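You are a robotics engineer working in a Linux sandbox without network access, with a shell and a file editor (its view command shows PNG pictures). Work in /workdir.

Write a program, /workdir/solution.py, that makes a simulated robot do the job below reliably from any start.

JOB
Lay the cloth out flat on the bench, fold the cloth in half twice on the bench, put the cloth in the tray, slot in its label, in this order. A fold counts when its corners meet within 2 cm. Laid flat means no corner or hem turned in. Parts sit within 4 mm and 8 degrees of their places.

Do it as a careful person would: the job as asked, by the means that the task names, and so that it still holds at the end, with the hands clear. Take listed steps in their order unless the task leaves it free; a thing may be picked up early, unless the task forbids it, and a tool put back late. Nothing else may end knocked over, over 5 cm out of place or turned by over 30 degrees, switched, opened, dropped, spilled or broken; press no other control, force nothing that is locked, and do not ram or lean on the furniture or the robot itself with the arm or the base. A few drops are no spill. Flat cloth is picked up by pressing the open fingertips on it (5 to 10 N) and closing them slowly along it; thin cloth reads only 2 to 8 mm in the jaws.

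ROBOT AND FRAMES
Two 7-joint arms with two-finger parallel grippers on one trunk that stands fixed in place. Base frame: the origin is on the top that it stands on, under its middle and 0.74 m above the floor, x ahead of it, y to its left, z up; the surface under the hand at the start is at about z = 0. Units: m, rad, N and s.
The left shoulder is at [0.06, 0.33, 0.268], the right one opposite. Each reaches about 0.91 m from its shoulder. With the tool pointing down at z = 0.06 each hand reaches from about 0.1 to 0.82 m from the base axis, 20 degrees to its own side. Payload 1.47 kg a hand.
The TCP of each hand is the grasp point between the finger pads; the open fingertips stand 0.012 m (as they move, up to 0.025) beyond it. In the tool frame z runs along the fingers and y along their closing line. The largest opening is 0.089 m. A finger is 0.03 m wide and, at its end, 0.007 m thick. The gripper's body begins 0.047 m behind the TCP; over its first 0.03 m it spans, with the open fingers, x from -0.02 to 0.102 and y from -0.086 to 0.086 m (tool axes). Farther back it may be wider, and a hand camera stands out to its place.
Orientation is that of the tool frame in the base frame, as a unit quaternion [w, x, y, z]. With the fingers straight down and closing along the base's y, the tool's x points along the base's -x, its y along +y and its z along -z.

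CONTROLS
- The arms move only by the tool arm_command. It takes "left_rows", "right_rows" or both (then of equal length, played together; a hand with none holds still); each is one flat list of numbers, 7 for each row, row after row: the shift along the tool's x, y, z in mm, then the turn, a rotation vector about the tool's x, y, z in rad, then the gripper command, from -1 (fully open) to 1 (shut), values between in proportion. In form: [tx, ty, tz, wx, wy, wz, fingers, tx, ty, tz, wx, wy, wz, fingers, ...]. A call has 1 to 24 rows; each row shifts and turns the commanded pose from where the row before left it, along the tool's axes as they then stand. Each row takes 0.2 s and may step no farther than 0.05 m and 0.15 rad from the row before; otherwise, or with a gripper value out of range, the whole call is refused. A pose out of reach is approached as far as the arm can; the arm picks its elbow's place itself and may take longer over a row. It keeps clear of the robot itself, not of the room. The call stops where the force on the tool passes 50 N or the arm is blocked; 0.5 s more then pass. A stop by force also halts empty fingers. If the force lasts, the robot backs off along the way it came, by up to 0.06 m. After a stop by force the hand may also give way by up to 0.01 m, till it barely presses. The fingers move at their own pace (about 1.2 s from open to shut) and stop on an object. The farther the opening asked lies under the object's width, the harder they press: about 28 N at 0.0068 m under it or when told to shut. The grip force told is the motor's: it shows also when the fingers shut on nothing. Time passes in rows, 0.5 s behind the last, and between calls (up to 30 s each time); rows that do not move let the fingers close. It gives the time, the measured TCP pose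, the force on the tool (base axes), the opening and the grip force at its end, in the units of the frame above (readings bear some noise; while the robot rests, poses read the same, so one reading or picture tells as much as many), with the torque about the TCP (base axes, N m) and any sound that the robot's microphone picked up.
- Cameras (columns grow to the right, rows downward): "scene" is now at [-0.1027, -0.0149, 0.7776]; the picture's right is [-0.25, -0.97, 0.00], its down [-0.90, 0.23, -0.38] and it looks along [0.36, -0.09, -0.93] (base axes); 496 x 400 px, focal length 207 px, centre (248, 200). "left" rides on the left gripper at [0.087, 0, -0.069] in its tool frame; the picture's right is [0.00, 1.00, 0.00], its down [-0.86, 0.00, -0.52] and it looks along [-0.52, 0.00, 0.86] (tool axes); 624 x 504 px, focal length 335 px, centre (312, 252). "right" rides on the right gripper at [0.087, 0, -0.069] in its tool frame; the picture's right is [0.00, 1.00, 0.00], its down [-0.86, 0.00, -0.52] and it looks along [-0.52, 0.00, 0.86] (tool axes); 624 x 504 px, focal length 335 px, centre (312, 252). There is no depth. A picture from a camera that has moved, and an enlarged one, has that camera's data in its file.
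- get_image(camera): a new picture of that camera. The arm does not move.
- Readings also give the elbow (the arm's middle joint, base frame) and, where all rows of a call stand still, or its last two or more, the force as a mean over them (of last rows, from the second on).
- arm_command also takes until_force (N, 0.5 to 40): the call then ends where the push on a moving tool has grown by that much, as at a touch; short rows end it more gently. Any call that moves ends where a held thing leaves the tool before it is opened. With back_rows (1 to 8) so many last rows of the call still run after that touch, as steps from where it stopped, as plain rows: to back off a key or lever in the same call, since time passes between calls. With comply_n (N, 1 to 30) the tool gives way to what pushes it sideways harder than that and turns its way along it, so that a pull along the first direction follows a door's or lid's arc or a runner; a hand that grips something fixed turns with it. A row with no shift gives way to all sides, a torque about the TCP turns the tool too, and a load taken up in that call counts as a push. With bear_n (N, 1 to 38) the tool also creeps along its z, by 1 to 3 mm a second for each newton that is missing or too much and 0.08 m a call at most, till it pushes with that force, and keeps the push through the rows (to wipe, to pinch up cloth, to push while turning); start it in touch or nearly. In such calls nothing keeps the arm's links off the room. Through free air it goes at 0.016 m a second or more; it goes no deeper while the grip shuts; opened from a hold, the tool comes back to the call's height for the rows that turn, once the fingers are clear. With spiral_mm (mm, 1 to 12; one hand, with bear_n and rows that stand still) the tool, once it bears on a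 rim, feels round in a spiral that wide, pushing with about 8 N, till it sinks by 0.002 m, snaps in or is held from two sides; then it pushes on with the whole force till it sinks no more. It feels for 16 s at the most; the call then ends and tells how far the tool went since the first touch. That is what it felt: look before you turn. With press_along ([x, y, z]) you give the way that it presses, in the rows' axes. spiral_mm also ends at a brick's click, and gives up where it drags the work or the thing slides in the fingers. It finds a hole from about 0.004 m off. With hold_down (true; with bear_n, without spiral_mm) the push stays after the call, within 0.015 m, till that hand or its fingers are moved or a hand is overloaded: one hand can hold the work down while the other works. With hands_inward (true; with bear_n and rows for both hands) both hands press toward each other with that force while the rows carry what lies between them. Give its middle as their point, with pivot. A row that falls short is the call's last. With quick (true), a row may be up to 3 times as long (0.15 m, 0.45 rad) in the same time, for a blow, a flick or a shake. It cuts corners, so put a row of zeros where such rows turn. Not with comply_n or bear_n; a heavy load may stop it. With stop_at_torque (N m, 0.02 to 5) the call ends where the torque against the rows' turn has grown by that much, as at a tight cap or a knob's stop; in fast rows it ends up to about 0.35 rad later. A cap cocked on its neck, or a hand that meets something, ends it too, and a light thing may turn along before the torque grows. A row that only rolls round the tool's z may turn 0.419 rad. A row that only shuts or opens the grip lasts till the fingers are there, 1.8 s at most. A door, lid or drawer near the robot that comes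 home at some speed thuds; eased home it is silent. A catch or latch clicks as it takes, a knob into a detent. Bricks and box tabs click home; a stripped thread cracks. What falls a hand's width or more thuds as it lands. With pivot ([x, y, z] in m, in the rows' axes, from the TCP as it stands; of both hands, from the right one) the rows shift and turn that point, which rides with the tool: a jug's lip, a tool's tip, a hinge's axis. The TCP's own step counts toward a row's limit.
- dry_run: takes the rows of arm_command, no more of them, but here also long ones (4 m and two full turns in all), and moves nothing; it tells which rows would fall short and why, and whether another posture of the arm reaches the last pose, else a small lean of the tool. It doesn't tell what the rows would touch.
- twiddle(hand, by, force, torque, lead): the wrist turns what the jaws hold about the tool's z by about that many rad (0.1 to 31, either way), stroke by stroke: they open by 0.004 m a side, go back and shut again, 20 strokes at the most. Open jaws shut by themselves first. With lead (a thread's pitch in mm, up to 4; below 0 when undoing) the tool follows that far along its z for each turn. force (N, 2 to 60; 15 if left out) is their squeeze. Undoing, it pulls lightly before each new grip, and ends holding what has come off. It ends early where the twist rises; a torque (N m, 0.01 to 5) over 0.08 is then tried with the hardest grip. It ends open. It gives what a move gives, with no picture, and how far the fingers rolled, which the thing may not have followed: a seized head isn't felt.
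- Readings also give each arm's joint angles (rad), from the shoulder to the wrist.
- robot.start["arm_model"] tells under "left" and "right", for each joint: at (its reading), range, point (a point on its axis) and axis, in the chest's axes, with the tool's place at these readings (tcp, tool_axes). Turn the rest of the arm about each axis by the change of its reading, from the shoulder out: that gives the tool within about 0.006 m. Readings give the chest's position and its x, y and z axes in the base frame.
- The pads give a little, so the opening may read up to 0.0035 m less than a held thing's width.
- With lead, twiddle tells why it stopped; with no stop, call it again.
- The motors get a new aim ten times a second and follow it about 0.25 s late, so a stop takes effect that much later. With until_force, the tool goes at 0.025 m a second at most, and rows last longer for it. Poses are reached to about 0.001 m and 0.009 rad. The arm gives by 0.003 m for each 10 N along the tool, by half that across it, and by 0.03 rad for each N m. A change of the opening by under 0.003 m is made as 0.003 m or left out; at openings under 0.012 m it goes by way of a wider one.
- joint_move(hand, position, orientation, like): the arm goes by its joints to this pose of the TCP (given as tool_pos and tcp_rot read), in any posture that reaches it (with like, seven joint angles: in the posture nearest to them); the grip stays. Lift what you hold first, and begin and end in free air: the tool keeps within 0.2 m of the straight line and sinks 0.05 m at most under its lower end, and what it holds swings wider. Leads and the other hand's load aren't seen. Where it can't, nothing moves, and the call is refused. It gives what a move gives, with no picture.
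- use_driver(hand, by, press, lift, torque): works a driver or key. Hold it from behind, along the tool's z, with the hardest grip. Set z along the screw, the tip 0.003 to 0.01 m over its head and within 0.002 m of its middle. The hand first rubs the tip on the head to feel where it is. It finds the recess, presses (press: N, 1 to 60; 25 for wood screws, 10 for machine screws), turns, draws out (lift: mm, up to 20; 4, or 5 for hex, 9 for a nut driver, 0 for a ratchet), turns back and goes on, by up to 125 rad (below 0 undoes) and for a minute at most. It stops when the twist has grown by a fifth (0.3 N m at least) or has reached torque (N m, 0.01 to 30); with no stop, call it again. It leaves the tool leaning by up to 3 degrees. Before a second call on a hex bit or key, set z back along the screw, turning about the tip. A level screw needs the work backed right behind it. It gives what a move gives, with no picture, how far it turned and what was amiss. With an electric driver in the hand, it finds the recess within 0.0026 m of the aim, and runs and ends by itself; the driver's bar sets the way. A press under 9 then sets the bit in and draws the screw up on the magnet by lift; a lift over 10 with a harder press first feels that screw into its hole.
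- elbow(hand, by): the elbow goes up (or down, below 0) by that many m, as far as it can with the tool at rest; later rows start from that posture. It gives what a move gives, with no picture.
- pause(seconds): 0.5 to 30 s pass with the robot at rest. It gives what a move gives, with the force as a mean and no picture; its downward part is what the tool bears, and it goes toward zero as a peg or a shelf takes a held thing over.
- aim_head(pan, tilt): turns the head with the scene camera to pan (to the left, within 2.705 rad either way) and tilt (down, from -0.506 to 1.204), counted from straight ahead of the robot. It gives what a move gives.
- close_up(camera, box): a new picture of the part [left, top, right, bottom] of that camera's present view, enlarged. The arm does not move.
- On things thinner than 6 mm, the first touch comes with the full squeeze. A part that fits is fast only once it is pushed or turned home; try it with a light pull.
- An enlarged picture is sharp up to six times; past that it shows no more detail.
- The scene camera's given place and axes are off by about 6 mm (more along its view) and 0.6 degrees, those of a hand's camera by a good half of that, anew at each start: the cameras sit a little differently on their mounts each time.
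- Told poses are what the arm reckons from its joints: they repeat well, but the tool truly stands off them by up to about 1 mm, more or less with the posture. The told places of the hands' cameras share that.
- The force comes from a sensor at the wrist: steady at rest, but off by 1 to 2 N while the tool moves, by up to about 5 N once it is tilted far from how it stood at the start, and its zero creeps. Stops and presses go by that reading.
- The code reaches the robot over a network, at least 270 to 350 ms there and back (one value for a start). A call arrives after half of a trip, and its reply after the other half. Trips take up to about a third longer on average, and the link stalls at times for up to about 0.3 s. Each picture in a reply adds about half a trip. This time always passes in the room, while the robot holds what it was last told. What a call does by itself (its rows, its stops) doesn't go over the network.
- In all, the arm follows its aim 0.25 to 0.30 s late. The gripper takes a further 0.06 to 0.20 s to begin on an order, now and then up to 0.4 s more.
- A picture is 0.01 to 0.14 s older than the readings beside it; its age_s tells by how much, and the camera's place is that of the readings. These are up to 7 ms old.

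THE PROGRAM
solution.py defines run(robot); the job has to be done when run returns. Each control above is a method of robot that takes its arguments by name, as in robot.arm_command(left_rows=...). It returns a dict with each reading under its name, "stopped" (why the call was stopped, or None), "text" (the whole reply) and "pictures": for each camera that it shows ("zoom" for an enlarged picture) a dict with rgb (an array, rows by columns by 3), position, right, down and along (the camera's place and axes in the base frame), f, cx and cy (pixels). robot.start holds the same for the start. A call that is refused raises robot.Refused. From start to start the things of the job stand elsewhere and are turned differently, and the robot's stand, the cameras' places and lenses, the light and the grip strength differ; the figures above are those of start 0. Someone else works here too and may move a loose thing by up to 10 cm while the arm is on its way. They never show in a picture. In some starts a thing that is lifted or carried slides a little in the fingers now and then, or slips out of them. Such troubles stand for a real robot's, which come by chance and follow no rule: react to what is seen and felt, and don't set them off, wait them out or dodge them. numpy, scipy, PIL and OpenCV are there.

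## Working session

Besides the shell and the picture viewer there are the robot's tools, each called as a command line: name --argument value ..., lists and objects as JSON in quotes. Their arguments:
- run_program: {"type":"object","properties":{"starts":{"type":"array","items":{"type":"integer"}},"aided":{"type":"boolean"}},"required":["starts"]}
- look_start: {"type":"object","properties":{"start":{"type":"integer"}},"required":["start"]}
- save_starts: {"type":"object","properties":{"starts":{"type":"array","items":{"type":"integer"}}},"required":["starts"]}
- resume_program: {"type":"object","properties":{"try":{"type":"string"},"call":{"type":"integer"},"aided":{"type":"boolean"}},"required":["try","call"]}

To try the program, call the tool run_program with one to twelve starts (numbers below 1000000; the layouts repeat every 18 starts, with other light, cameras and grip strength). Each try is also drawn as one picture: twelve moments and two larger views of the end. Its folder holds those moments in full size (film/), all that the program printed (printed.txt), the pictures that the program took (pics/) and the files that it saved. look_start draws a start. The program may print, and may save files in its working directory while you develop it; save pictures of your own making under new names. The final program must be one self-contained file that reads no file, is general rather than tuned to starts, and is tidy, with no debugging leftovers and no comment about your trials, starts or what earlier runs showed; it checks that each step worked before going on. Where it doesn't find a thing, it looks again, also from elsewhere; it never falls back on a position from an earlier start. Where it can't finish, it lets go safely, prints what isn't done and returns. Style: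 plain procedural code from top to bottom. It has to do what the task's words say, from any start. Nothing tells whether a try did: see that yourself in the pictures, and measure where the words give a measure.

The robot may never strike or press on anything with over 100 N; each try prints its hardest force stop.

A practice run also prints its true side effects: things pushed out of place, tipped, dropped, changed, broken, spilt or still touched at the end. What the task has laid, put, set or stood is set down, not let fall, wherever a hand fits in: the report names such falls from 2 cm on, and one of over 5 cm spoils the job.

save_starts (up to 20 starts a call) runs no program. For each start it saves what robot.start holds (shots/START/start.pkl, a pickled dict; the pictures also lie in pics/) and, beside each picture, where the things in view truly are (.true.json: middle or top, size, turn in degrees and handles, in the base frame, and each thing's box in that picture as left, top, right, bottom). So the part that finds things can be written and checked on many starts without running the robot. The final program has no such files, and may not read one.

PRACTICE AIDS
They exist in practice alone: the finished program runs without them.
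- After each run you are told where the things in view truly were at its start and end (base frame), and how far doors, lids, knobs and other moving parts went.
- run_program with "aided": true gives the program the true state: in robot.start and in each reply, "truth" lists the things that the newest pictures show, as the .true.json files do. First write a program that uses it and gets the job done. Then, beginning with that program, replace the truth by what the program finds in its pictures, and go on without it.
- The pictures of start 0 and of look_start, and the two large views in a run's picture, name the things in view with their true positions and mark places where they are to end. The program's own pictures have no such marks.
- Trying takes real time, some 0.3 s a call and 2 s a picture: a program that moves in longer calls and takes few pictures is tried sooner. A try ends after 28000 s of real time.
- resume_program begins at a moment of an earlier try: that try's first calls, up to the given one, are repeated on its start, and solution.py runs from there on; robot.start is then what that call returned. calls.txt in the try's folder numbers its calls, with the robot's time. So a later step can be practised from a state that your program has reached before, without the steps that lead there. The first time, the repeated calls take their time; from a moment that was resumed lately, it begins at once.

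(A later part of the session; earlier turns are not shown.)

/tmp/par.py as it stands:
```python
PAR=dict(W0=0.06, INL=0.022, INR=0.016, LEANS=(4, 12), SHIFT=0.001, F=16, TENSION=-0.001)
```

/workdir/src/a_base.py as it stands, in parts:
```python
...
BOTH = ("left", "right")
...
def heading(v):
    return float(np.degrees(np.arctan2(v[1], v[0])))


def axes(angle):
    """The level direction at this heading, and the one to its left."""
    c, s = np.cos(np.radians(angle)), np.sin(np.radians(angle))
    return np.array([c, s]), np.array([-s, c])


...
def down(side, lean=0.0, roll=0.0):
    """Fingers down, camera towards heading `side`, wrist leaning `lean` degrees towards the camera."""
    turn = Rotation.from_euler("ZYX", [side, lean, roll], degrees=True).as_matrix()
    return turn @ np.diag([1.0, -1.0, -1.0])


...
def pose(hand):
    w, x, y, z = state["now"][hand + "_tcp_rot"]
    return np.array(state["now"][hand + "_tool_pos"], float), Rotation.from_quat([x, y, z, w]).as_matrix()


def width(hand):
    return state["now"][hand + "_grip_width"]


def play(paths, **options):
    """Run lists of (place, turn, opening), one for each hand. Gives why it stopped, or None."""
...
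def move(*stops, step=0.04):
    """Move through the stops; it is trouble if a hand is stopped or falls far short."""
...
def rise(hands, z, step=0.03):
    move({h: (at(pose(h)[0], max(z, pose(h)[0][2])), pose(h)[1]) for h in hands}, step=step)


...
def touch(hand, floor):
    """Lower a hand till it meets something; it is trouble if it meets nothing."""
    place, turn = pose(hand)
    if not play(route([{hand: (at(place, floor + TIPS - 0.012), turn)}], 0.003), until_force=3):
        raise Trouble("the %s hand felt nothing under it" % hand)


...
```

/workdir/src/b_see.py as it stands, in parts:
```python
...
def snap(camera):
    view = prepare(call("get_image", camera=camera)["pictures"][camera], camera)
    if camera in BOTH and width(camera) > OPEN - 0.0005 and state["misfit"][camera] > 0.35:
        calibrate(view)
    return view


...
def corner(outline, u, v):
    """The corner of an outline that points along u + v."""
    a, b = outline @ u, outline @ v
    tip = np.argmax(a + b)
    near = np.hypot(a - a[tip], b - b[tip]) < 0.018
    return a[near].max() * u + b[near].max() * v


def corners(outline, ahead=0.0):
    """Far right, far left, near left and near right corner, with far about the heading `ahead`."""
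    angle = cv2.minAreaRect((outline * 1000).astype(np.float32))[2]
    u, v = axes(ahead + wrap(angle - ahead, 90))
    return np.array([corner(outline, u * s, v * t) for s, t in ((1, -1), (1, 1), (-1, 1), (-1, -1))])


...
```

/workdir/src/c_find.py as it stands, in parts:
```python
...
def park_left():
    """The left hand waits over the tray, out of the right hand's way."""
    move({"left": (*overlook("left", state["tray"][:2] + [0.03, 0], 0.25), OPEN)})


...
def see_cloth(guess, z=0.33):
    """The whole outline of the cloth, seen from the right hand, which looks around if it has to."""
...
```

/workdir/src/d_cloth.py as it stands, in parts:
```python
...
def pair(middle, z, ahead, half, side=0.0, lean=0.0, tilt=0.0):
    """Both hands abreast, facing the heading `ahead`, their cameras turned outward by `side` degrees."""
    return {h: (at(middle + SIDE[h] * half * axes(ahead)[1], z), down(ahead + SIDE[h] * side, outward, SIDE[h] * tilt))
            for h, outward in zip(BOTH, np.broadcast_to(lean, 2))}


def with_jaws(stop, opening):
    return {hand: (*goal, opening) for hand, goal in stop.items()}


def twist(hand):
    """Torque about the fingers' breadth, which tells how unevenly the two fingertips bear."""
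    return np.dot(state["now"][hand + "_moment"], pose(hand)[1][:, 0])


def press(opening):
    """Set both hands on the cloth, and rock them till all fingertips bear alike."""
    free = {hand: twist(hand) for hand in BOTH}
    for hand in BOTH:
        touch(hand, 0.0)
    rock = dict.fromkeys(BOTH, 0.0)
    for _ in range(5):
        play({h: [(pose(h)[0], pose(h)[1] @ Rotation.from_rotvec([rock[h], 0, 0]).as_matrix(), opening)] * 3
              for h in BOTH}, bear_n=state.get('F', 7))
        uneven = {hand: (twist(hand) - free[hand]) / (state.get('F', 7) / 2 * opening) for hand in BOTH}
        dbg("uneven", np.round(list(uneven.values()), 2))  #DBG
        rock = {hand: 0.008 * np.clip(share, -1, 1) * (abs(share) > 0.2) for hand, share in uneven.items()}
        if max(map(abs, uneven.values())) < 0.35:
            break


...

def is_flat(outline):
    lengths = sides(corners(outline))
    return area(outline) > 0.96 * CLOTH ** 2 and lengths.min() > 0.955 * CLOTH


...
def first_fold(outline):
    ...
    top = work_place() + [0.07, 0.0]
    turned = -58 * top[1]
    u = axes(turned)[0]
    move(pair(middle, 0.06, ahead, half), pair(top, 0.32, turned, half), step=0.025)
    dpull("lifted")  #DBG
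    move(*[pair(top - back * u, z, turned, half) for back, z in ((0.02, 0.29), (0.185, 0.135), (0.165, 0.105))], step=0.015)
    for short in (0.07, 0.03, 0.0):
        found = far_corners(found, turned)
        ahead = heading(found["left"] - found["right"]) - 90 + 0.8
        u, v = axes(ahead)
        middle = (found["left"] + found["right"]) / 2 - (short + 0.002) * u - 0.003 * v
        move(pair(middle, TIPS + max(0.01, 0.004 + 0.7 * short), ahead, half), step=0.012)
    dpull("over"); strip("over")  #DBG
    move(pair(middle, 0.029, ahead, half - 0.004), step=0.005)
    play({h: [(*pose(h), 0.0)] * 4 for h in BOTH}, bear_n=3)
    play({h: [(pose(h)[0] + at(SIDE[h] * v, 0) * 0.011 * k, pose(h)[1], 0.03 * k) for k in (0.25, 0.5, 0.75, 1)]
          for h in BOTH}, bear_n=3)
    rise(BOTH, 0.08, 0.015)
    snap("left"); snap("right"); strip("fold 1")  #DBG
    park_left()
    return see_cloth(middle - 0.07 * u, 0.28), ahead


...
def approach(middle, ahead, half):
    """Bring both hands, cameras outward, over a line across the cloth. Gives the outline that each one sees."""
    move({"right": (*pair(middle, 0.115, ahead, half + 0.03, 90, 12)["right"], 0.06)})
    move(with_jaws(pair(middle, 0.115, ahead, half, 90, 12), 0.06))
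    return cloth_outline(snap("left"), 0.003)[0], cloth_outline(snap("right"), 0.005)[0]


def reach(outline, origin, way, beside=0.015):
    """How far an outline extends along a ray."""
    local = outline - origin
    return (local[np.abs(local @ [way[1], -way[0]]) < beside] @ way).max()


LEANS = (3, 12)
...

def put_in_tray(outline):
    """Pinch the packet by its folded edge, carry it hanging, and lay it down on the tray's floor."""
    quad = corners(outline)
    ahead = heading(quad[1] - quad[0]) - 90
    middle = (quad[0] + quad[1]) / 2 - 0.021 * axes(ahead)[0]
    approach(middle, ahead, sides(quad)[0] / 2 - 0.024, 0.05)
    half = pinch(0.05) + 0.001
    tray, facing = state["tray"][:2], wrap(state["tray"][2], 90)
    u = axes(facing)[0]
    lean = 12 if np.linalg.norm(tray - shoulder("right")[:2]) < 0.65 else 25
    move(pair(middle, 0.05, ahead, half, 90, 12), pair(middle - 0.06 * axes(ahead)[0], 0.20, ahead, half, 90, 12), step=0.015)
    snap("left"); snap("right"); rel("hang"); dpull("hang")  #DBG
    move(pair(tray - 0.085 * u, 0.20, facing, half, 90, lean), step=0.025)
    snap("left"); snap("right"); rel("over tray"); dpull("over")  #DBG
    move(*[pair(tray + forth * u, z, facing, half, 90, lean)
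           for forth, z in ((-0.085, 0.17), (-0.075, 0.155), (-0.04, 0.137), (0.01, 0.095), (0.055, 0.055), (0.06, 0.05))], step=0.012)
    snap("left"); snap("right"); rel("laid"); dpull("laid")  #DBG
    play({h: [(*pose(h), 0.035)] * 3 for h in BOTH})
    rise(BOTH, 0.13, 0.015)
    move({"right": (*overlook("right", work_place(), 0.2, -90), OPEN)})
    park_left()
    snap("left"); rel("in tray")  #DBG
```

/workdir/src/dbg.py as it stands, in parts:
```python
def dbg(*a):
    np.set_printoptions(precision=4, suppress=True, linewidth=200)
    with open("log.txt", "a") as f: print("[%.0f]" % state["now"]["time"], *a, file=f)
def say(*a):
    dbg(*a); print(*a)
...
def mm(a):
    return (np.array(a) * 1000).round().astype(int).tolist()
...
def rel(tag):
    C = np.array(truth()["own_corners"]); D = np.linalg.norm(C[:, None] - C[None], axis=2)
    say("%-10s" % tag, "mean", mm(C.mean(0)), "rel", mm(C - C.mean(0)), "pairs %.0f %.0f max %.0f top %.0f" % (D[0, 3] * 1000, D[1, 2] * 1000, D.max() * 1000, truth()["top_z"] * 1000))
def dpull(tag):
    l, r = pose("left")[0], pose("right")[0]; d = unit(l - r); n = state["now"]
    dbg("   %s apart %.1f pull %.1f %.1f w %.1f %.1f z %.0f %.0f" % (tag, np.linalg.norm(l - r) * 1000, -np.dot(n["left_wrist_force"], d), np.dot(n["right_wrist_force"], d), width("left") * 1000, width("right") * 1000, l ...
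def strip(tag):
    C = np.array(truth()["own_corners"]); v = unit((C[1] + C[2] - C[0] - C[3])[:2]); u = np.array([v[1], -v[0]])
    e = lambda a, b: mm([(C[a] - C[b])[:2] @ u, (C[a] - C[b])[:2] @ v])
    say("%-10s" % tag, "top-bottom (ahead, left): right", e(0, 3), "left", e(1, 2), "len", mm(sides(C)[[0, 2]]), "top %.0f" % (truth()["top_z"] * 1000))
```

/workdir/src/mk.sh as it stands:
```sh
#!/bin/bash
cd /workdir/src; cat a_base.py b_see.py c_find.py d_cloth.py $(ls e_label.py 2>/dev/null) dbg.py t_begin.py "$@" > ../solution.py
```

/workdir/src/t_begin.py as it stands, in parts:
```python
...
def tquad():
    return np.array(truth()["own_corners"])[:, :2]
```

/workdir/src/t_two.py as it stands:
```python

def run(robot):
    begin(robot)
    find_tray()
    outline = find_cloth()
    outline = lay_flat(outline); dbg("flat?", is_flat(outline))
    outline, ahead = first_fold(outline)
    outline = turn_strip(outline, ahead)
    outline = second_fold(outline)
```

```bash
cd /workdir/src; python3 - <<'E'
s=open('d_cloth.py').read()
a=s.index("def press("); b=s.index("def is_flat(")
s=s[:a]+'''def press(opening, force, tries):
    """Set both hands on the cloth, and rock them till all fingertips bear alike."""
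    free = {hand: twist(hand) for hand in BOTH}
    for hand in BOTH:
        touch(hand, 0.0)
    rock = dict.fromkeys(BOTH, 0.0)
    for _ in range(tries):
        play({h: [(pose(h)[0], pose(h)[1] @ Rotation.from_rotvec([rock[h], 0, 0]).as_matrix(), opening)] * 3
              for h in BOTH}, bear_n=force)
        uneven = {hand: (twist(hand) - free[hand]) / (force * opening / 2) for hand in BOTH}
        dbg("uneven", np.round(list(uneven.values()), 2))  #DBG
        rock = {hand: 0.009 * np.clip(share, -1, 1) * (abs(share) > 0.25) for hand, share in uneven.items()}
        if max(map(abs, uneven.values())) < 0.35:
            break


def pinch(opening, force=7, tries=1, back=np.zeros(3)):
    """Press both hands on the cloth and close them along it. Gives half the distance between them."""
    press(opening, force, tries)
    steps = list(np.linspace(opening, 0.012, 2 + int(opening / 0.015))) + [0.0] * 3
    play({h: [(pose(h)[0] + back * (opening - w) / 2, pose(h)[1], w) for w in steps] for h in BOTH}, bear_n=force)
    if max(map(width, BOTH)) > 0.014:
        dbg("STALL", width("left"), width("right"))  #DBG
        play({h: [(*pose(h), 0.0)] * 8 for h in BOTH}, bear_n=5)
    return np.linalg.norm((pose("left")[0] - pose("right")[0])[:2]) / 2


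'''+s[b:]
a=s.index("LEANS = "); b=s.index("def put_in_tray(")
s=s[:a]+'''LEANS = (4, 11)
def second_fold(outline):
    """Lift the strip by its middle, so that its ends hang together, and lay it down."""
    strip("turned")  #DBG
    quad = corners(outline)
    ahead = heading(quad[1] - quad[2])
    u, v = axes(ahead)
    left, right = approach(quad.mean(0), ahead, 0.055)
    far, near = corner(left, u, v), corner(left, -u, v)
    C = tquad(); dbg("corner err", mm(far - (C[0] + C[3]) / 2), mm(near - (C[1] + C[2]) / 2))  #DBG
    ahead = heading(far - near) + 1.5
    u, v = axes(ahead)
    origin = (far + near) / 2 - 0.005 * u
    ends = reach(left, origin, v) - 0.022, 0.016 - reach(right, origin, -v)
    middle = origin + np.mean(ends) * v
    move(with_jaws(pair(middle, 0.07, ahead, np.ptp(ends) / 2, 90, LEANS), 0.056), pair(middle, 0.042, ahead, np.ptp(ends) / 2, 90, LEANS), step=0.02)
    half = pinch(0.056, 12, 4) - 0.001
    dpull("pinched"); say("w", [mm(width(h)) for h in BOTH], "tcp", [mm((pose(h)[0][:2] - C.mean(0)) @ u) for h in BOTH])  #DBG
    top = middle - 0.07 * u
    move(pair(middle, 0.05, ahead, half, 90, LEANS), pair(middle, 0.175, ahead, half, 90, LEANS), pair(top, 0.185, ahead, half, 90, LEANS), step=0.015)
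    snap("left"); rel("hang"); dpull("hang")  #DBG
    move(*[pair(top + forth * u, z, ahead, half, 90, LEANS, tilt)
           for forth, z, tilt in ((0.02, 0.155, 0), (0.07, 0.13, 0), (0.13, 0.08, 5), (0.175, 0.036, 10), (0.2, 0.033, 10))], step=0.012)
    play({h: [(*pose(h), 0.03)] * 3 for h in BOTH})
    rise(BOTH, 0.10, 0.015)
    snap("left"); rel("fold 2")  #DBG
    park_left()
    return see_cloth(middle + 0.06 * u, 0.2)


'''+s[b:]
s=s.replace("(short + 0.002) * u - 0.003 * v","(short + 0.003) * u - 0.005 * v").replace("- 90 + 0.8","- 90")
s=s.replace('dpull("over"); strip("over")','dpull("over")').replace('snap("left"); snap("right"); strip("fold 1")','pass')
open('d_cloth.py','w').write(s)
E
./mk.sh t_two.py
```

```text
(no output)
```

run_program --starts '[22,21,1,7,11,3]' --aided true

```text
start 22: the program ran to its end; ended at 151 s after 66 calls; force stops 0; side effects: none; picture: runs/077_start22/film.png
truly, at the start (base frame, m): cloth middle [0.213, -0.71, 0.006], its own corners [[0.334, -0.832, 0.003], [0.365, -0.625, 0.005], [0.075, -0.61, 0.001], [0.068, -0.747, 0.001]], 59% lying open; bench top [0.225, -0.22, 0.0], turned 90.0 degrees; tray top [0.38, 0.01, 0.014], turned 90.0 degrees; label card middle [0.55, -0.03, 0.035], turned 90.0 degrees; tray middle [0.38, 0.01, 0.037], turned 90.0 degrees; fabric project board middle [0.42, 0.01, 0.012], turned 90.0 degrees
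truly, at the end (base frame, m): cloth middle [0.48, -0.255, 0.006], its own corners [[0.419, -0.193, 0.001], [0.414, -0.176, 0.002], [0.408, -0.171, 0.001], [0.401, -0.217, 0.001]], 26% lying open; bench top [0.225, -0.22, 0.0], turned 90.0 degrees; tray top [0.38, 0.01, 0.014], turned 90.0 degrees; label card middle [0.55, -0.03, 0.035], turned 90.0 degrees; tray middle [0.38, 0.01, 0.037], turned 90.0 degrees; fabric project board middle [0.42, 0.01, 0.012], turned 90.0 degrees
turned     top-bottom (ahead, left): right [13, -3] left [-4, -2] len [286, 286] top 13
w [7, 4] tcp [-1, 1]
hang       mean [344, -182, 31] rel [[14, -7, -7], [-6, 12, 12], [-6, 16, 5], [-2, -22, -11]] pairs 22 9 max 41 top 176
fold 2     mean [410, -189, 1] rel [[9, -4, 0], [4, 13, 1], [-3, 18, 0], [-9, -28, 0]] pairs 30 8 max 47 top 35

start 21: the program ran to its end; ended at 145 s after 67 calls; force stops 0; side effects: none; picture: runs/077_start21/film.png
truly, at the start (base frame, m): cloth middle [0.294, -0.287, 0.006], its own corners [[0.414, -0.409, 0.003], [0.447, -0.204, 0.005], [0.157, -0.186, 0.001], [0.149, -0.324, 0.001]], 60% lying open; bench top [0.225, 0.18, 0.0], turned 90.0 degrees; tray top [0.38, 0.41, 0.014], turned 90.0 degrees; label card middle [0.55, 0.37, 0.035], turned 90.0 degrees; tray middle [0.38, 0.41, 0.037], turned 90.0 degrees; fabric project board middle [0.42, 0.41, 0.012], turned 90.0 degrees
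truly, at the end (base frame, m): cloth middle [0.482, 0.055, 0.004], its own corners [[0.41, 0.121, 0.001], [0.427, 0.138, 0.002], [0.419, 0.139, 0.001], [0.41, 0.109, 0.002]], 27% lying open; bench top [0.225, 0.18, 0.0], turned 90.0 degrees; tray top [0.38, 0.41, 0.014], turned 90.0 degrees; label card middle [0.55, 0.37, 0.035], turned 90.0 degrees; tray middle [0.38, 0.41, 0.037], turned 90.0 degrees; fabric project board middle [0.42, 0.41, 0.012], turned 90.0 degrees
turned     top-bottom (ahead, left): right [7, -7] left [-1, -4] len [292, 290] top 13
w [8, 4] tcp [1, 0]
hang       mean [344, 125, 30] rel [[13, -7, -9], [-13, 12, 13], [-11, 9, -1], [11, -14, -3]] pairs 9 14 max 39 top 177
fold 2     mean [416, 127, 2] rel [[-7, -6, 0], [11, 11, 0], [3, 12, 0], [-7, -18, 0]] pairs 12 8 max 34 top 18

start 1: the program ran to its end; ended at 143 s after 66 calls; force stops 0; side effects: none; picture: runs/077_start1/film.png
truly, at the start (base frame, m): cloth middle [0.209, -0.663, 0.006], its own corners [[0.367, -0.728, 0.003], [0.317, -0.526, 0.005], [0.043, -0.624, 0.001], [0.091, -0.754, 0.001]], 60% lying open; bench top [0.225, -0.22, 0.0], turned 90.0 degrees; tray top [0.38, 0.01, 0.014], turned 90.0 degrees; label card middle [0.55, -0.03, 0.035], turned 90.0 degrees; tray middle [0.38, 0.01, 0.037], turned 90.0 degrees; fabric project board middle [0.42, 0.01, 0.012], turned 90.0 degrees
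truly, at the end (base frame, m): cloth middle [0.472, -0.268, 0.007], its own corners [[0.418, -0.182, 0.002], [0.405, -0.199, 0.001], [0.375, -0.239, 0.001], [0.433, -0.273, 0.001]], 28% lying open; bench top [0.225, -0.22, 0.0], turned 90.0 degrees; tray top [0.38, 0.01, 0.014], turned 90.0 degrees; label card middle [0.55, -0.03, 0.035], turned 90.0 degrees; tray middle [0.38, 0.01, 0.037], turned 90.0 degrees; fabric project board middle [0.42, 0.01, 0.012], turned 90.0 degrees
turned     top-bottom (ahead, left): right [8, -7] left [-4, -2] len [293, 289] top 13
w [9, 3] tcp [-1, 0]
hang       mean [345, -220, 13] rel [[16, 23, 8], [-11, 28, 17], [-27, -4, -12], [23, -49, -12]] pairs 75 46 max 89 top 177
fold 2     mean [408, -223, 1] rel [[10, 41, 1], [-3, 24, 0], [-33, -16, 0], [25, -50, 0]] pairs 92 50 max 92 top 28

start 7: the program crashed; ended at 141 s after 62 calls; force stops 0; side effects: cover cotton is still touched; picture: runs/077_start7/film.png
truly, at the start (base frame, m): cloth middle [0.292, -0.7, 0.006], its own corners [[0.433, -0.796, 0.003], [0.425, -0.588, 0.005], [0.137, -0.628, 0.001], [0.157, -0.765, 0.001]], 59% lying open; bench top [0.225, -0.22, 0.0], turned 90.0 degrees; tray top [0.38, 0.01, 0.014], turned 90.0 degrees; label card middle [0.55, -0.03, 0.035], turned 90.0 degrees; tray middle [0.38, 0.01, 0.037], turned 90.0 degrees; fabric project board middle [0.42, 0.01, 0.012], turned 90.0 degrees
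truly, at the end (base frame, m): cloth middle [0.469, -0.263, 0.006], its own corners [[0.397, -0.193, 0.001], [0.409, -0.196, 0.003], [0.378, -0.239, 0.004], [0.378, -0.222, 0.001]], 27% lying open; bench top [0.225, -0.22, 0.0], turned 90.0 degrees; tray top [0.38, 0.01, 0.014], turned 90.0 degrees; label card middle [0.55, -0.03, 0.035], turned 90.0 degrees; fabric project board middle [0.42, 0.01, 0.012], turned 90.0 degrees; tray middle [0.38, 0.01, 0.037], turned 90.0 degrees
turned     top-bottom (ahead, left): right [7, -9] left [-3, -5] len [292, 288] top 13
w [9, 2] tcp [-3, -4]
hang       mean [332, -208, 16] rel [[7, 18, 2], [-12, 14, 20], [-4, -23, -13], [9, -8, -9]] pairs 28 50 max 50 top 177
Traceback (most recent call last):
  File "solution.py", line 638, in run
    outline = second_fold(outline)
  File "solution.py", line 547, in second_fold
    rise(BOTH, 0.10, 0.015)
    ~~~~^^^^^^^^^^^^^^^^^^^
  File "solution.py", line 126, in rise
    move({h: (at(pose(h)[0], max(z, pose(h)[0][2])), pose(h)[1]) for h in hands}, step=step)
    ~~~~^^^^^^^^^^^^^^^^^^^^^^^^^^^^^^^^^^^^^^^^^^^^^^^^^^^^^^^^^^^^^^^^^^^^^^^^^^^^^^^^^^^^
  File "solution.py", line 122, in move
    raise Trouble("the %s hand did not get there (%s)" % (hand, stopped or "out of reach"))
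<run_path>.Trouble: the left hand did not get there (out of reach)

start 11: the program ran to its end; ended at 155 s after 66 calls; force stops 0; side effects: none; picture: runs/077_start11/film.png
truly, at the start (base frame, m): cloth middle [0.179, -0.651, 0.006], its own corners [[0.299, -0.772, 0.003], [0.332, -0.567, 0.005], [0.042, -0.549, 0.001], [0.033, -0.686, 0.001]], 60% lying open; bench top [0.225, -0.22, 0.0], turned 90.0 degrees; tray top [0.38, 0.01, 0.014], turned 90.0 degrees; label card middle [0.55, -0.03, 0.035], turned 90.0 degrees; tray middle [0.38, 0.01, 0.037], turned 90.0 degrees; fabric project board middle [0.42, 0.01, 0.012], turned 90.0 degrees
truly, at the end (base frame, m): cloth middle [0.462, -0.256, 0.004], its own corners [[0.391, -0.177, 0.007], [0.407, -0.185, 0.005], [0.403, -0.179, 0.004], [0.385, -0.189, 0.004]], 27% lying open; bench top [0.225, -0.22, 0.0], turned 90.0 degrees; tray top [0.38, 0.01, 0.014], turned 90.0 degrees; label card middle [0.55, -0.03, 0.035], turned 90.0 degrees; tray middle [0.38, 0.01, 0.037], turned 90.0 degrees; fabric project board middle [0.42, 0.01, 0.012], turned 90.0 degrees
turned     top-bottom (ahead, left): right [10, 25] left [-3, -5] len [255, 286] top 19
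w [3, 4] tcp [3, 2]
hang       mean [346, -176, 29] rel [[-1, 4, -7], [-2, -3, 14], [-1, 6, 6], [3, -7, -12]] pairs 13 12 max 27 top 176
fold 2     mean [396, -182, 5] rel [[-6, 6, 2], [10, -3, 0], [7, 4, -1], [-12, -7, -1]] pairs 14 7 max 22 top 22

start 3: the program ran to its end; ended at 156 s after 67 calls; force stops 0; side effects: none; picture: runs/077_start3/film.png
truly, at the start (base frame, m): cloth middle [0.294, -0.287, 0.006], its own corners [[0.414, -0.409, 0.003], [0.447, -0.204, 0.005], [0.156, -0.186, 0.001], [0.148, -0.324, 0.001]], 60% lying open; bench top [0.225, 0.18, 0.0], turned 90.0 degrees; tray top [0.38, 0.41, 0.014], turned 90.0 degrees; label card middle [0.55, 0.37, 0.035], turned 90.0 degrees; tray middle [0.38, 0.41, 0.037], turned 90.0 degrees; fabric project board middle [0.42, 0.41, 0.012], turned 90.0 degrees
truly, at the end (base frame, m): cloth middle [0.48, 0.053, 0.005], its own corners [[0.416, 0.131, 0.001], [0.408, 0.121, 0.001], [0.393, 0.083, 0.003], [0.396, 0.089, 0.001]], 27% lying open; bench top [0.225, 0.18, 0.0], turned 90.0 degrees; tray top [0.38, 0.41, 0.014], turned 90.0 degrees; label card middle [0.55, 0.37, 0.035], turned 90.0 degrees; tray middle [0.38, 0.41, 0.037], turned 90.0 degrees; fabric project board middle [0.42, 0.41, 0.012], turned 90.0 degrees
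turned     top-bottom (ahead, left): right [6, -4] left [-3, -3] len [291, 290] top 13
w [10, 3] tcp [1, -1]
hang       mean [340, 110, 20] rel [[1, 16, 7], [-13, 17, 12], [4, -20, -13], [7, -12, -5]] pairs 31 48 max 48 top 175
fold 2     mean [403, 106, 2] rel [[13, 25, 0], [5, 15, 0], [-10, -23, 2], [-7, -17, 0]] pairs 47 41 max 53 top 21
```

```bash
cd /workdir; ls; ls src; cat src/mk.sh src/pp.sh; cat src/a_base.py
```

```text
dev
pics
runs
shots
solution.py
src
start0
a_base.py
b_see.py
c_find.py
d_cloth.py
dbg.py
mk.sh
off.py
pp.sh
t_all.py
t_begin.py
t_flat.py
t_j.py
t_lab1.py
t_lab2.py
t_p.py
t_t.py
t_two.py
t_x.py
#!/bin/bash
cd /workdir/src; cat a_base.py b_see.py c_find.py d_cloth.py $(ls e_label.py 2>/dev/null) dbg.py t_begin.py "$@" > ../solution.py
#!/bin/bash
# pp.sh main.py 'PARAMS'
echo "$2" > /tmp/par.py; /workdir/src/mk.sh /tmp/par.py $1
"""Lay a cloth flat, fold it twice, put it in the tray and slot in the tray's label."""
import cv2
import numpy as np
from scipy import ndimage
from scipy.optimize import least_squares
from scipy.spatial import ConvexHull
from scipy.spatial.transform import Rotation

BOTH = ("left", "right")
SIDE = {"left": 1.0, "right": -1.0}
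OPEN = 0.089            # widest opening of the jaws
CLOTH = 0.28            # length of the cloth's sides
TIPS = 0.026            # height of the TCP over the surface that the fingertips touch

# The hand's camera, and edges of the open finger (two ends in mm, points on it), in the tool frame.
CAMERA_PLACE = np.array([0.0866, 0.0, -0.0691])
CAMERA_AXES = np.array([[0.0, 1.0, 0.0], [-0.8559, 0.0, -0.5171], [-0.5171, 0.0, 0.8559]]).T
FINGER_EDGES = (((15, 46.6, 9.9), (15, 50.6, 9.9), 5), ((15, 51.6, 8), (15, 51.6, -4), 12),
                ((9, 44.4, 10.5), (-8, 44.4, 10.5), 14), ((-15, 44.4, 4.5), (-15, 44.4, -17.5), 18))

# Shapes as boxes (along, across, heights): the tray with its label holder, and the label's stand.
TRAY = (((-0.112, 0.112), (-0.112, 0.112), (0.009, 0.039)), ((-0.112, -0.1045), (-0.037, 0.037), (0.039, 0.063)))
STAND = (((-0.010, 0.010), (-0.037, 0.037), (0.009, 0.023)),)

state = {}              # the robot, its newest readings, and what has been found so far


class Trouble(Exception):
    """A step has failed in a way that the step itself cannot mend."""


# ---------------------------------------------------------------- geometry

def unit(v):
    return np.asarray(v, float) / np.linalg.norm(v)


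def heading(v):
    return float(np.degrees(np.arctan2(v[1], v[0])))


def axes(angle):
    """The level direction at this heading, and the one to its left."""
    c, s = np.cos(np.radians(angle)), np.sin(np.radians(angle))
    return np.array([c, s]), np.array([-s, c])


def wrap(angle, period=360.0):
    return (angle + period / 2) % period - period / 2


def at(point, z):
    return np.array([point[0], point[1], z], float)


def down(side, lean=0.0, roll=0.0):
    """Fingers down, camera towards heading `side`, wrist leaning `lean` degrees towards the camera."""
    turn = Rotation.from_euler("ZYX", [side, lean, roll], degrees=True).as_matrix()
    return turn @ np.diag([1.0, -1.0, -1.0])


# ---------------------------------------------------------------- the arms

def call(control, **args):
    reply = getattr(state["robot"], control)(**args)
    state["now"].update(reply)
    return reply


def pose(hand):
    w, x, y, z = state["now"][hand + "_tcp_rot"]
    return np.array(state["now"][hand + "_tool_pos"], float), Rotation.from_quat([x, y, z, w]).as_matrix()


def width(hand):
    return state["now"][hand + "_grip_width"]


def play(paths, **options):
    """Run lists of (place, turn, opening), one for each hand. Gives why it stopped, or None."""
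    rows = {}
    for hand, path in paths.items():
        place, turn = pose(hand)
        rows[hand] = []
        for p, r, opening in path:
            rows[hand].append([*(turn.T @ (p - place) * 1000), *Rotation.from_matrix(turn.T @ r).as_rotvec(),
                               np.clip(1 - 2 * opening / OPEN, -1, 1)])
            place, turn = p, r
        state["opening"][hand] = path[-1][2]
    for first in range(0, len(rows[hand]), 24):
        args = {h + "_rows": np.ravel(rows[h][first:first + 24]).tolist() for h in rows}
        stopped = call("arm_command", **args, **options)["stopped"]
        if stopped and "until_force" not in options: dbg("STOP", stopped)  #DBG
        if stopped:
            return stopped
    return None


def route(stops, step, swing=0.13):
    """Straight lines through stops, each a dict of hand: (place, turn) or (place, turn, opening)."""
    last = {hand: (*pose(hand), state["opening"][hand]) for hand in stops[0]}
    paths = {hand: [] for hand in last}
    for stop in stops:
        spin = {h: Rotation.from_matrix(last[h][1].T @ stop[h][1]).as_rotvec() for h in last}
        count = int(max(max(np.linalg.norm(stop[h][0] - last[h][0]) / step, np.linalg.norm(spin[h]) / swing)
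                        for h in last)) + 1
        for hand, (place, turn, opening) in last.items():
            goal = (*stop[hand], opening)[:3]
            for share in np.arange(1, count + 1) / count:
                paths[hand].append((place + (goal[0] - place) * share,
                                    turn @ Rotation.from_rotvec(spin[hand] * share).as_matrix(), goal[2]))
            last[hand] = goal
    return paths


def move(*stops, step=0.04):
    """Move through the stops; it is trouble if a hand is stopped or falls far short."""
    stopped = play(route(stops, step))
    for hand, goal in stops[-1].items():
        if np.linalg.norm(pose(hand)[0] - goal[0]) > 0.008: dbg("short", hand, goal[0], pose(hand)[0] - goal[0])  #DBG
        if stopped or np.linalg.norm(pose(hand)[0] - goal[0]) > 0.025:
            raise Trouble("the %s hand did not get there (%s)" % (hand, stopped or "out of reach"))


def rise(hands, z, step=0.03):
    move({h: (at(pose(h)[0], max(z, pose(h)[0][2])), pose(h)[1]) for h in hands}, step=step)


def set_jaws(hands, opening):
    play({h: [(*pose(h), opening)] for h in hands})


def shoulder(hand):
    start = state["robot"].start
    return np.add(start["arm_model"][hand]["point"][0], start["chest position"])


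def posture(hand, place, turn):
    """Joint angles for a pose with the elbow straight up, and how far they miss it."""
    start = state["robot"].start
    arm = start["arm_model"][hand]

    def miss(angles):
        spin, shift = np.eye(3), np.array(start["chest position"], float)
        for axis, point, change in zip(arm["axis"], np.array(arm["point"]), angles - arm["at"]):
            joint = Rotation.from_rotvec(unit(axis) * change).as_matrix()
            spin, shift = spin @ joint, shift + spin @ (point - joint @ point)
        error = Rotation.from_matrix(np.array(arm["tool_axes"]) @ spin.T @ turn).as_rotvec()
        return np.r_[spin @ arm["tcp"] + shift - place, 0.1 * error, 0.005 * angles[2]]

    way, sense = heading(place - shoulder(hand)), np.sign(arm["axis"][0][2])
    guess = [sense * np.radians(way), 0.2, 0, 1.8, 0, 1.0, -sense * np.radians(wrap(heading(turn[:, 0]) - way))]
    fit = least_squares(miss, guess)
    return fit.x, np.abs(fit.fun[:6]).max()


def swing_to(hand, place, turn):
    """Go by the joints, through free air, and arrive with the elbow straight up."""
    x, y, z, w = Rotation.from_matrix(turn).as_quat().tolist()
    reply = call("joint_move", hand=hand, position=np.asarray(place, float).tolist(), orientation=[w, x, y, z],
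                 like=posture(hand, place, turn)[0].tolist())
    if reply["stopped"]:
        raise Trouble("the %s arm was stopped (%s)" % (hand, reply["stopped"]))


def touch(hand, floor):
    """Lower a hand till it meets something; it is trouble if it meets nothing."""
    place, turn = pose(hand)
    if not play(route([{hand: (at(place, floor + TIPS - 0.012), turn)}], 0.003), until_force=3):
        raise Trouble("the %s hand felt nothing under it" % hand)


def drag(hand, stops, step=0.018):
    """Press on the cloth and slide it through stops of (point, degrees turned in all)."""
    place, turn = pose(hand)
    paths = route([{hand: (place, turn)}] * 3 + [
        {hand: (at(point, place[2]), Rotation.from_euler("z", angle, degrees=True).as_matrix() @ turn)}
        for point, angle in stops], step, 0.1)
    if play(paths, bear_n=4):
        raise Trouble("the %s hand was stopped as it slid the cloth" % hand)
```

```bash
cd /workdir; cat src/b_see.py src/c_find.py
```

```text
# ---------------------------------------------------------------- pictures

def prepare(picture, camera):
    """A picture with its colours as floats and its camera's axes as the columns of a matrix."""
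    return {"camera": camera, "rgb": np.asarray(picture["rgb"], np.float32), "f": picture["f"],
            "centre": np.array([picture["cx"], picture["cy"]], float), "eye": np.array(picture["position"], float),
            "frame": np.array([picture["right"], picture["down"], picture["along"]], float).T}


def snap(camera):
    view = prepare(call("get_image", camera=camera)["pictures"][camera], camera)
    if camera in BOTH and width(camera) > OPEN - 0.0005 and state["misfit"][camera] > 0.35:
        calibrate(view)
    return view


def mounted(view):
    """Place and axes of a view's camera, with what is known of its mount's error."""
    error = state["mount"][view["camera"]]
    return view["eye"] + view["frame"] @ error[:3], view["frame"] @ Rotation.from_rotvec(error[3:]).as_matrix()


def project(view, points):
    eye, frame = mounted(view)
    local = (np.asarray(points, float) - eye) @ frame
    return view["centre"] + view["f"] * local[..., :2] / np.maximum(local[..., 2:], 1e-3)


def on_plane(view, pixels, z):
    eye, frame = mounted(view)
    slope = (np.asarray(pixels, float) - view["centre"]) / view["f"]
    ray = slope @ frame[:, :2].T + frame[:, 2]
    return (eye + ray * (z - eye[2]) / np.minimum(ray[..., 2:], -1e-3))[..., :2]


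def sample(image, pixels):
    return ndimage.map_coordinates(image, [pixels[..., 1], pixels[..., 0]], order=1, mode="nearest")


def calibrate(view):
    """Find how a hand's camera truly sits on its mount, from the outline of the open fingers."""
    hand = view["camera"]
    grey = cv2.GaussianBlur(cv2.resize(view["rgb"][..., 0], None, fx=3, fy=3, interpolation=cv2.INTER_CUBIC), (0, 0), 1.5)
    window, white = np.ones((19, 19), np.uint8), np.percentile(grey, 80)
    light, dark = cv2.dilate(grey, window), cv2.erode(grey, window)
    finger = np.where((light > 0.4 * white) & (dark < 0.3 * white), grey < (light + dark) / 2, grey < 0.3 * white)
    inside, outside = (cv2.distanceTransform(m.astype(np.uint8), cv2.DIST_L2, 0) for m in (finger, ~finger))
    distance = cv2.GaussianBlur(np.where(finger, 0.5 - inside, outside - 0.5), (0, 0), 0.8)
    edges = np.concatenate([np.linspace(*edge) for edge in FINGER_EDGES]) / 1000
    edges = np.r_[edges, edges * [1, -1, 1]]
    in_tool = dict(view, eye=CAMERA_PLACE, frame=CAMERA_AXES)
    spread, before = np.array([0.004] * 3 + [0.002, 0.003, 0.006]), state["mount"][hand]

    def miss(error):
        state["mount"][hand] = error
        return np.r_[sample(distance, 3 * project(in_tool, edges) + 1), 0.75 * error / spread]

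    fit = least_squares(miss, before, x_scale=spread, loss="soft_l1")
    misfit = float(np.sqrt(np.mean(fit.fun[:-6] ** 2)))
    state["mount"][hand] = fit.x if misfit < state["misfit"][hand] else before
    state["misfit"][hand] = min(misfit, state["misfit"][hand])
    dbg("calibrate", hand, (fit.x * 1000).round(1), "%.2f" % misfit)  #DBG


def tint(view, other):
    """How much redder each pixel is than the pale bench: log of red over green (1) or over blue (2)."""
    colour = cv2.GaussianBlur(view["rgb"], (0, 0), 0.7) + 4
    ratio = np.log(colour[..., 0] / colour[..., other])
    return ratio - np.median(ratio[colour[..., 1] >= np.percentile(colour[..., 1], 75)])


def rims(mask):
    return [rim[:, 0] for rim in cv2.findContours(mask.astype(np.uint8), cv2.RETR_EXTERNAL, cv2.CHAIN_APPROX_NONE)[0]]


def is_whole(view, rim):
    return rim.min() > 2 and (rim.max(0) < np.array(view["rgb"].shape[1::-1]) - 3).all()


def cloth_outline(view, z=0.002):
    """Outline of the cloth at height z, and whether the picture holds all of it; None if there is none."""
    red = tint(view, 1)
    count, labels = cv2.connectedComponents((red > 0.52).astype(np.uint8))
    votes = np.bincount(labels[red > 0.68], minlength=count)
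    if votes.max() < 40:
        return None, False
    rim = max(rims(labels == votes.argmax()), key=len)
    return on_plane(view, rim, z), is_whole(view, rim)


def corner(outline, u, v):
    """The corner of an outline that points along u + v."""
    a, b = outline @ u, outline @ v
    tip = np.argmax(a + b)
    near = np.hypot(a - a[tip], b - b[tip]) < 0.018
    return a[near].max() * u + b[near].max() * v


def corners(outline, ahead=0.0):
    """Far right, far left, near left and near right corner, with far about the heading `ahead`."""
    angle = cv2.minAreaRect((outline * 1000).astype(np.float32))[2]
    u, v = axes(ahead + wrap(angle - ahead, 90))
    return np.array([corner(outline, u * s, v * t) for s, t in ((1, -1), (1, 1), (-1, 1), (-1, -1))])


def sides(quad):
    """Lengths of the far, left, near and right side."""
    return np.linalg.norm(np.roll(quad, -1, 0) - quad, axis=1)


def area(outline):
    return cv2.contourArea((outline * 1000).astype(np.float32)) / 1e6


def off_outline(view, rim, boxes, spot):
    """Distance in pixels of each point of a rim from the outline of boxes that stand at (x, y, heading)."""
    u, v = axes(spot[2])
    gaps = []
    for along, across, heights in boxes:
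        tips = project(view, [at(spot[:2] + a * u + b * v, z) for a in along for b in across for z in heights])
        planes = ConvexHull(tips).equations
        gaps.append((rim @ planes[:, :2].T + planes[:, 2]).max(1))
    return np.min(gaps, 0) + 0.5


def find_wooden(view, boxes, turns, near=(0.4, 0.0), within=0.7):
    """Where a wooden thing of this shape stands in a view, as (x, y, heading); None if it is not seen."""
    along, across, heights = boxes[0]
    size, best = np.sort([np.ptp(along), np.ptp(across)]), (0.55, None)
    bridge = np.ones((2 * int(0.003 * view["f"] / view["eye"][2]) + 1,) * 2, np.uint8)
    for rim in rims(cv2.morphologyEx((tint(view, 2) > 0.25).astype(np.uint8), cv2.MORPH_CLOSE, bridge)):
        middle, extent, angle = cv2.minAreaRect((on_plane(view, rim, heights[1]) * 1000).astype(np.float32))
        middle, unlike = np.divide(middle, 1000), np.abs(np.sort(extent) / 1000 - 1.1 * size) > 0.12 * size + 0.008
        if unlike.any() or not is_whole(view, rim) or np.linalg.norm(middle - near) > within:
            continue
        for quarter in range(turns):
            guess = [*middle, angle + 90 * quarter]
            fit = least_squares(lambda spot: off_outline(view, rim, boxes, spot), guess, loss="cauchy",
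                                x_scale=[0.001, 0.001, 1.0])
            score = np.mean(np.abs(fit.fun) < 1.2 + 0.0006 * view["f"] / view["eye"][2])
            if score > best[0]:
                best = score, fit.x
    dbg("find", view["camera"], len(boxes), "%.2f" % best[0], best[1])  #DBG
    return best[1]


def overlook(hand, point, z, side=0.0):
    """A pose at height z, within easy reach, from which the hand's camera has this point in free view."""
    base = shoulder(hand)[:2]
    out = point[:2] + axes(side)[0] * (0.42 * z - 0.058) - base
    return at(base + unit(out) * np.clip(np.linalg.norm(out), 0.33, 0.62), z), down(side)


# ---------------------------------------------------------------- finding things

def park_left():
    """The left hand waits over the tray, out of the right hand's way."""
    move({"left": (*overlook("left", state["tray"][:2] + [0.03, 0], 0.25), OPEN)})


def find_tray():
    """Find the tray with the scene camera, or else from the left hand, and then look at it from above."""
    view = prepare(state["robot"].start["pictures"]["scene"], "scene")
    tray = find_wooden(view, TRAY, 4)
    here = pose("left")[0][:2]
    for point in ([] if tray is None else [tray[:2] + [0.03, 0]]) + [here, here + [0, 0.12], here - [0, 0.15]]:
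        swing_to("left", *overlook("left", point, 0.25))
        tray = find_wooden(snap("left"), TRAY, 4)
        if tray is not None:
            state["tray"] = tray
            return
    raise Trouble("the tray was not found")


def see_cloth(guess, z=0.33):
    """The whole outline of the cloth, seen from the right hand, which looks around if it has to."""
    others = [guess + shift for shift in ([0, 0.2], [0, -0.2], [0.1, 0.4], [0.15, 0])]
    for _ in range(7):
        move({"right": (*overlook("right", guess, z), OPEN)})
        outline, whole = cloth_outline(snap("right"))
        if whole:
            dbg("seen", mm(corners(outline)), mm(sides(corners(outline))), "%.4f" % area(outline))  #DBG
            return outline
        if outline is not None:
            guess, z = (outline.min(0) + outline.max(0)) / 2, min(z + 0.05, 0.38)
        elif others:
            guess, z = others.pop(0), 0.33
    raise Trouble("the cloth was not found")


def find_cloth():
    seen = [cloth_outline(prepare(picture, camera))[0] for camera, picture in state["robot"].start["pictures"].items()]
    points = np.concatenate([outline for outline in seen if outline is not None] or [[pose("right")[0][:2]]])
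    guess = (points.min(0) + points.max(0)) / 2
    swing_to("right", *overlook("right", guess, 0.33))
    return see_cloth(guess)
```

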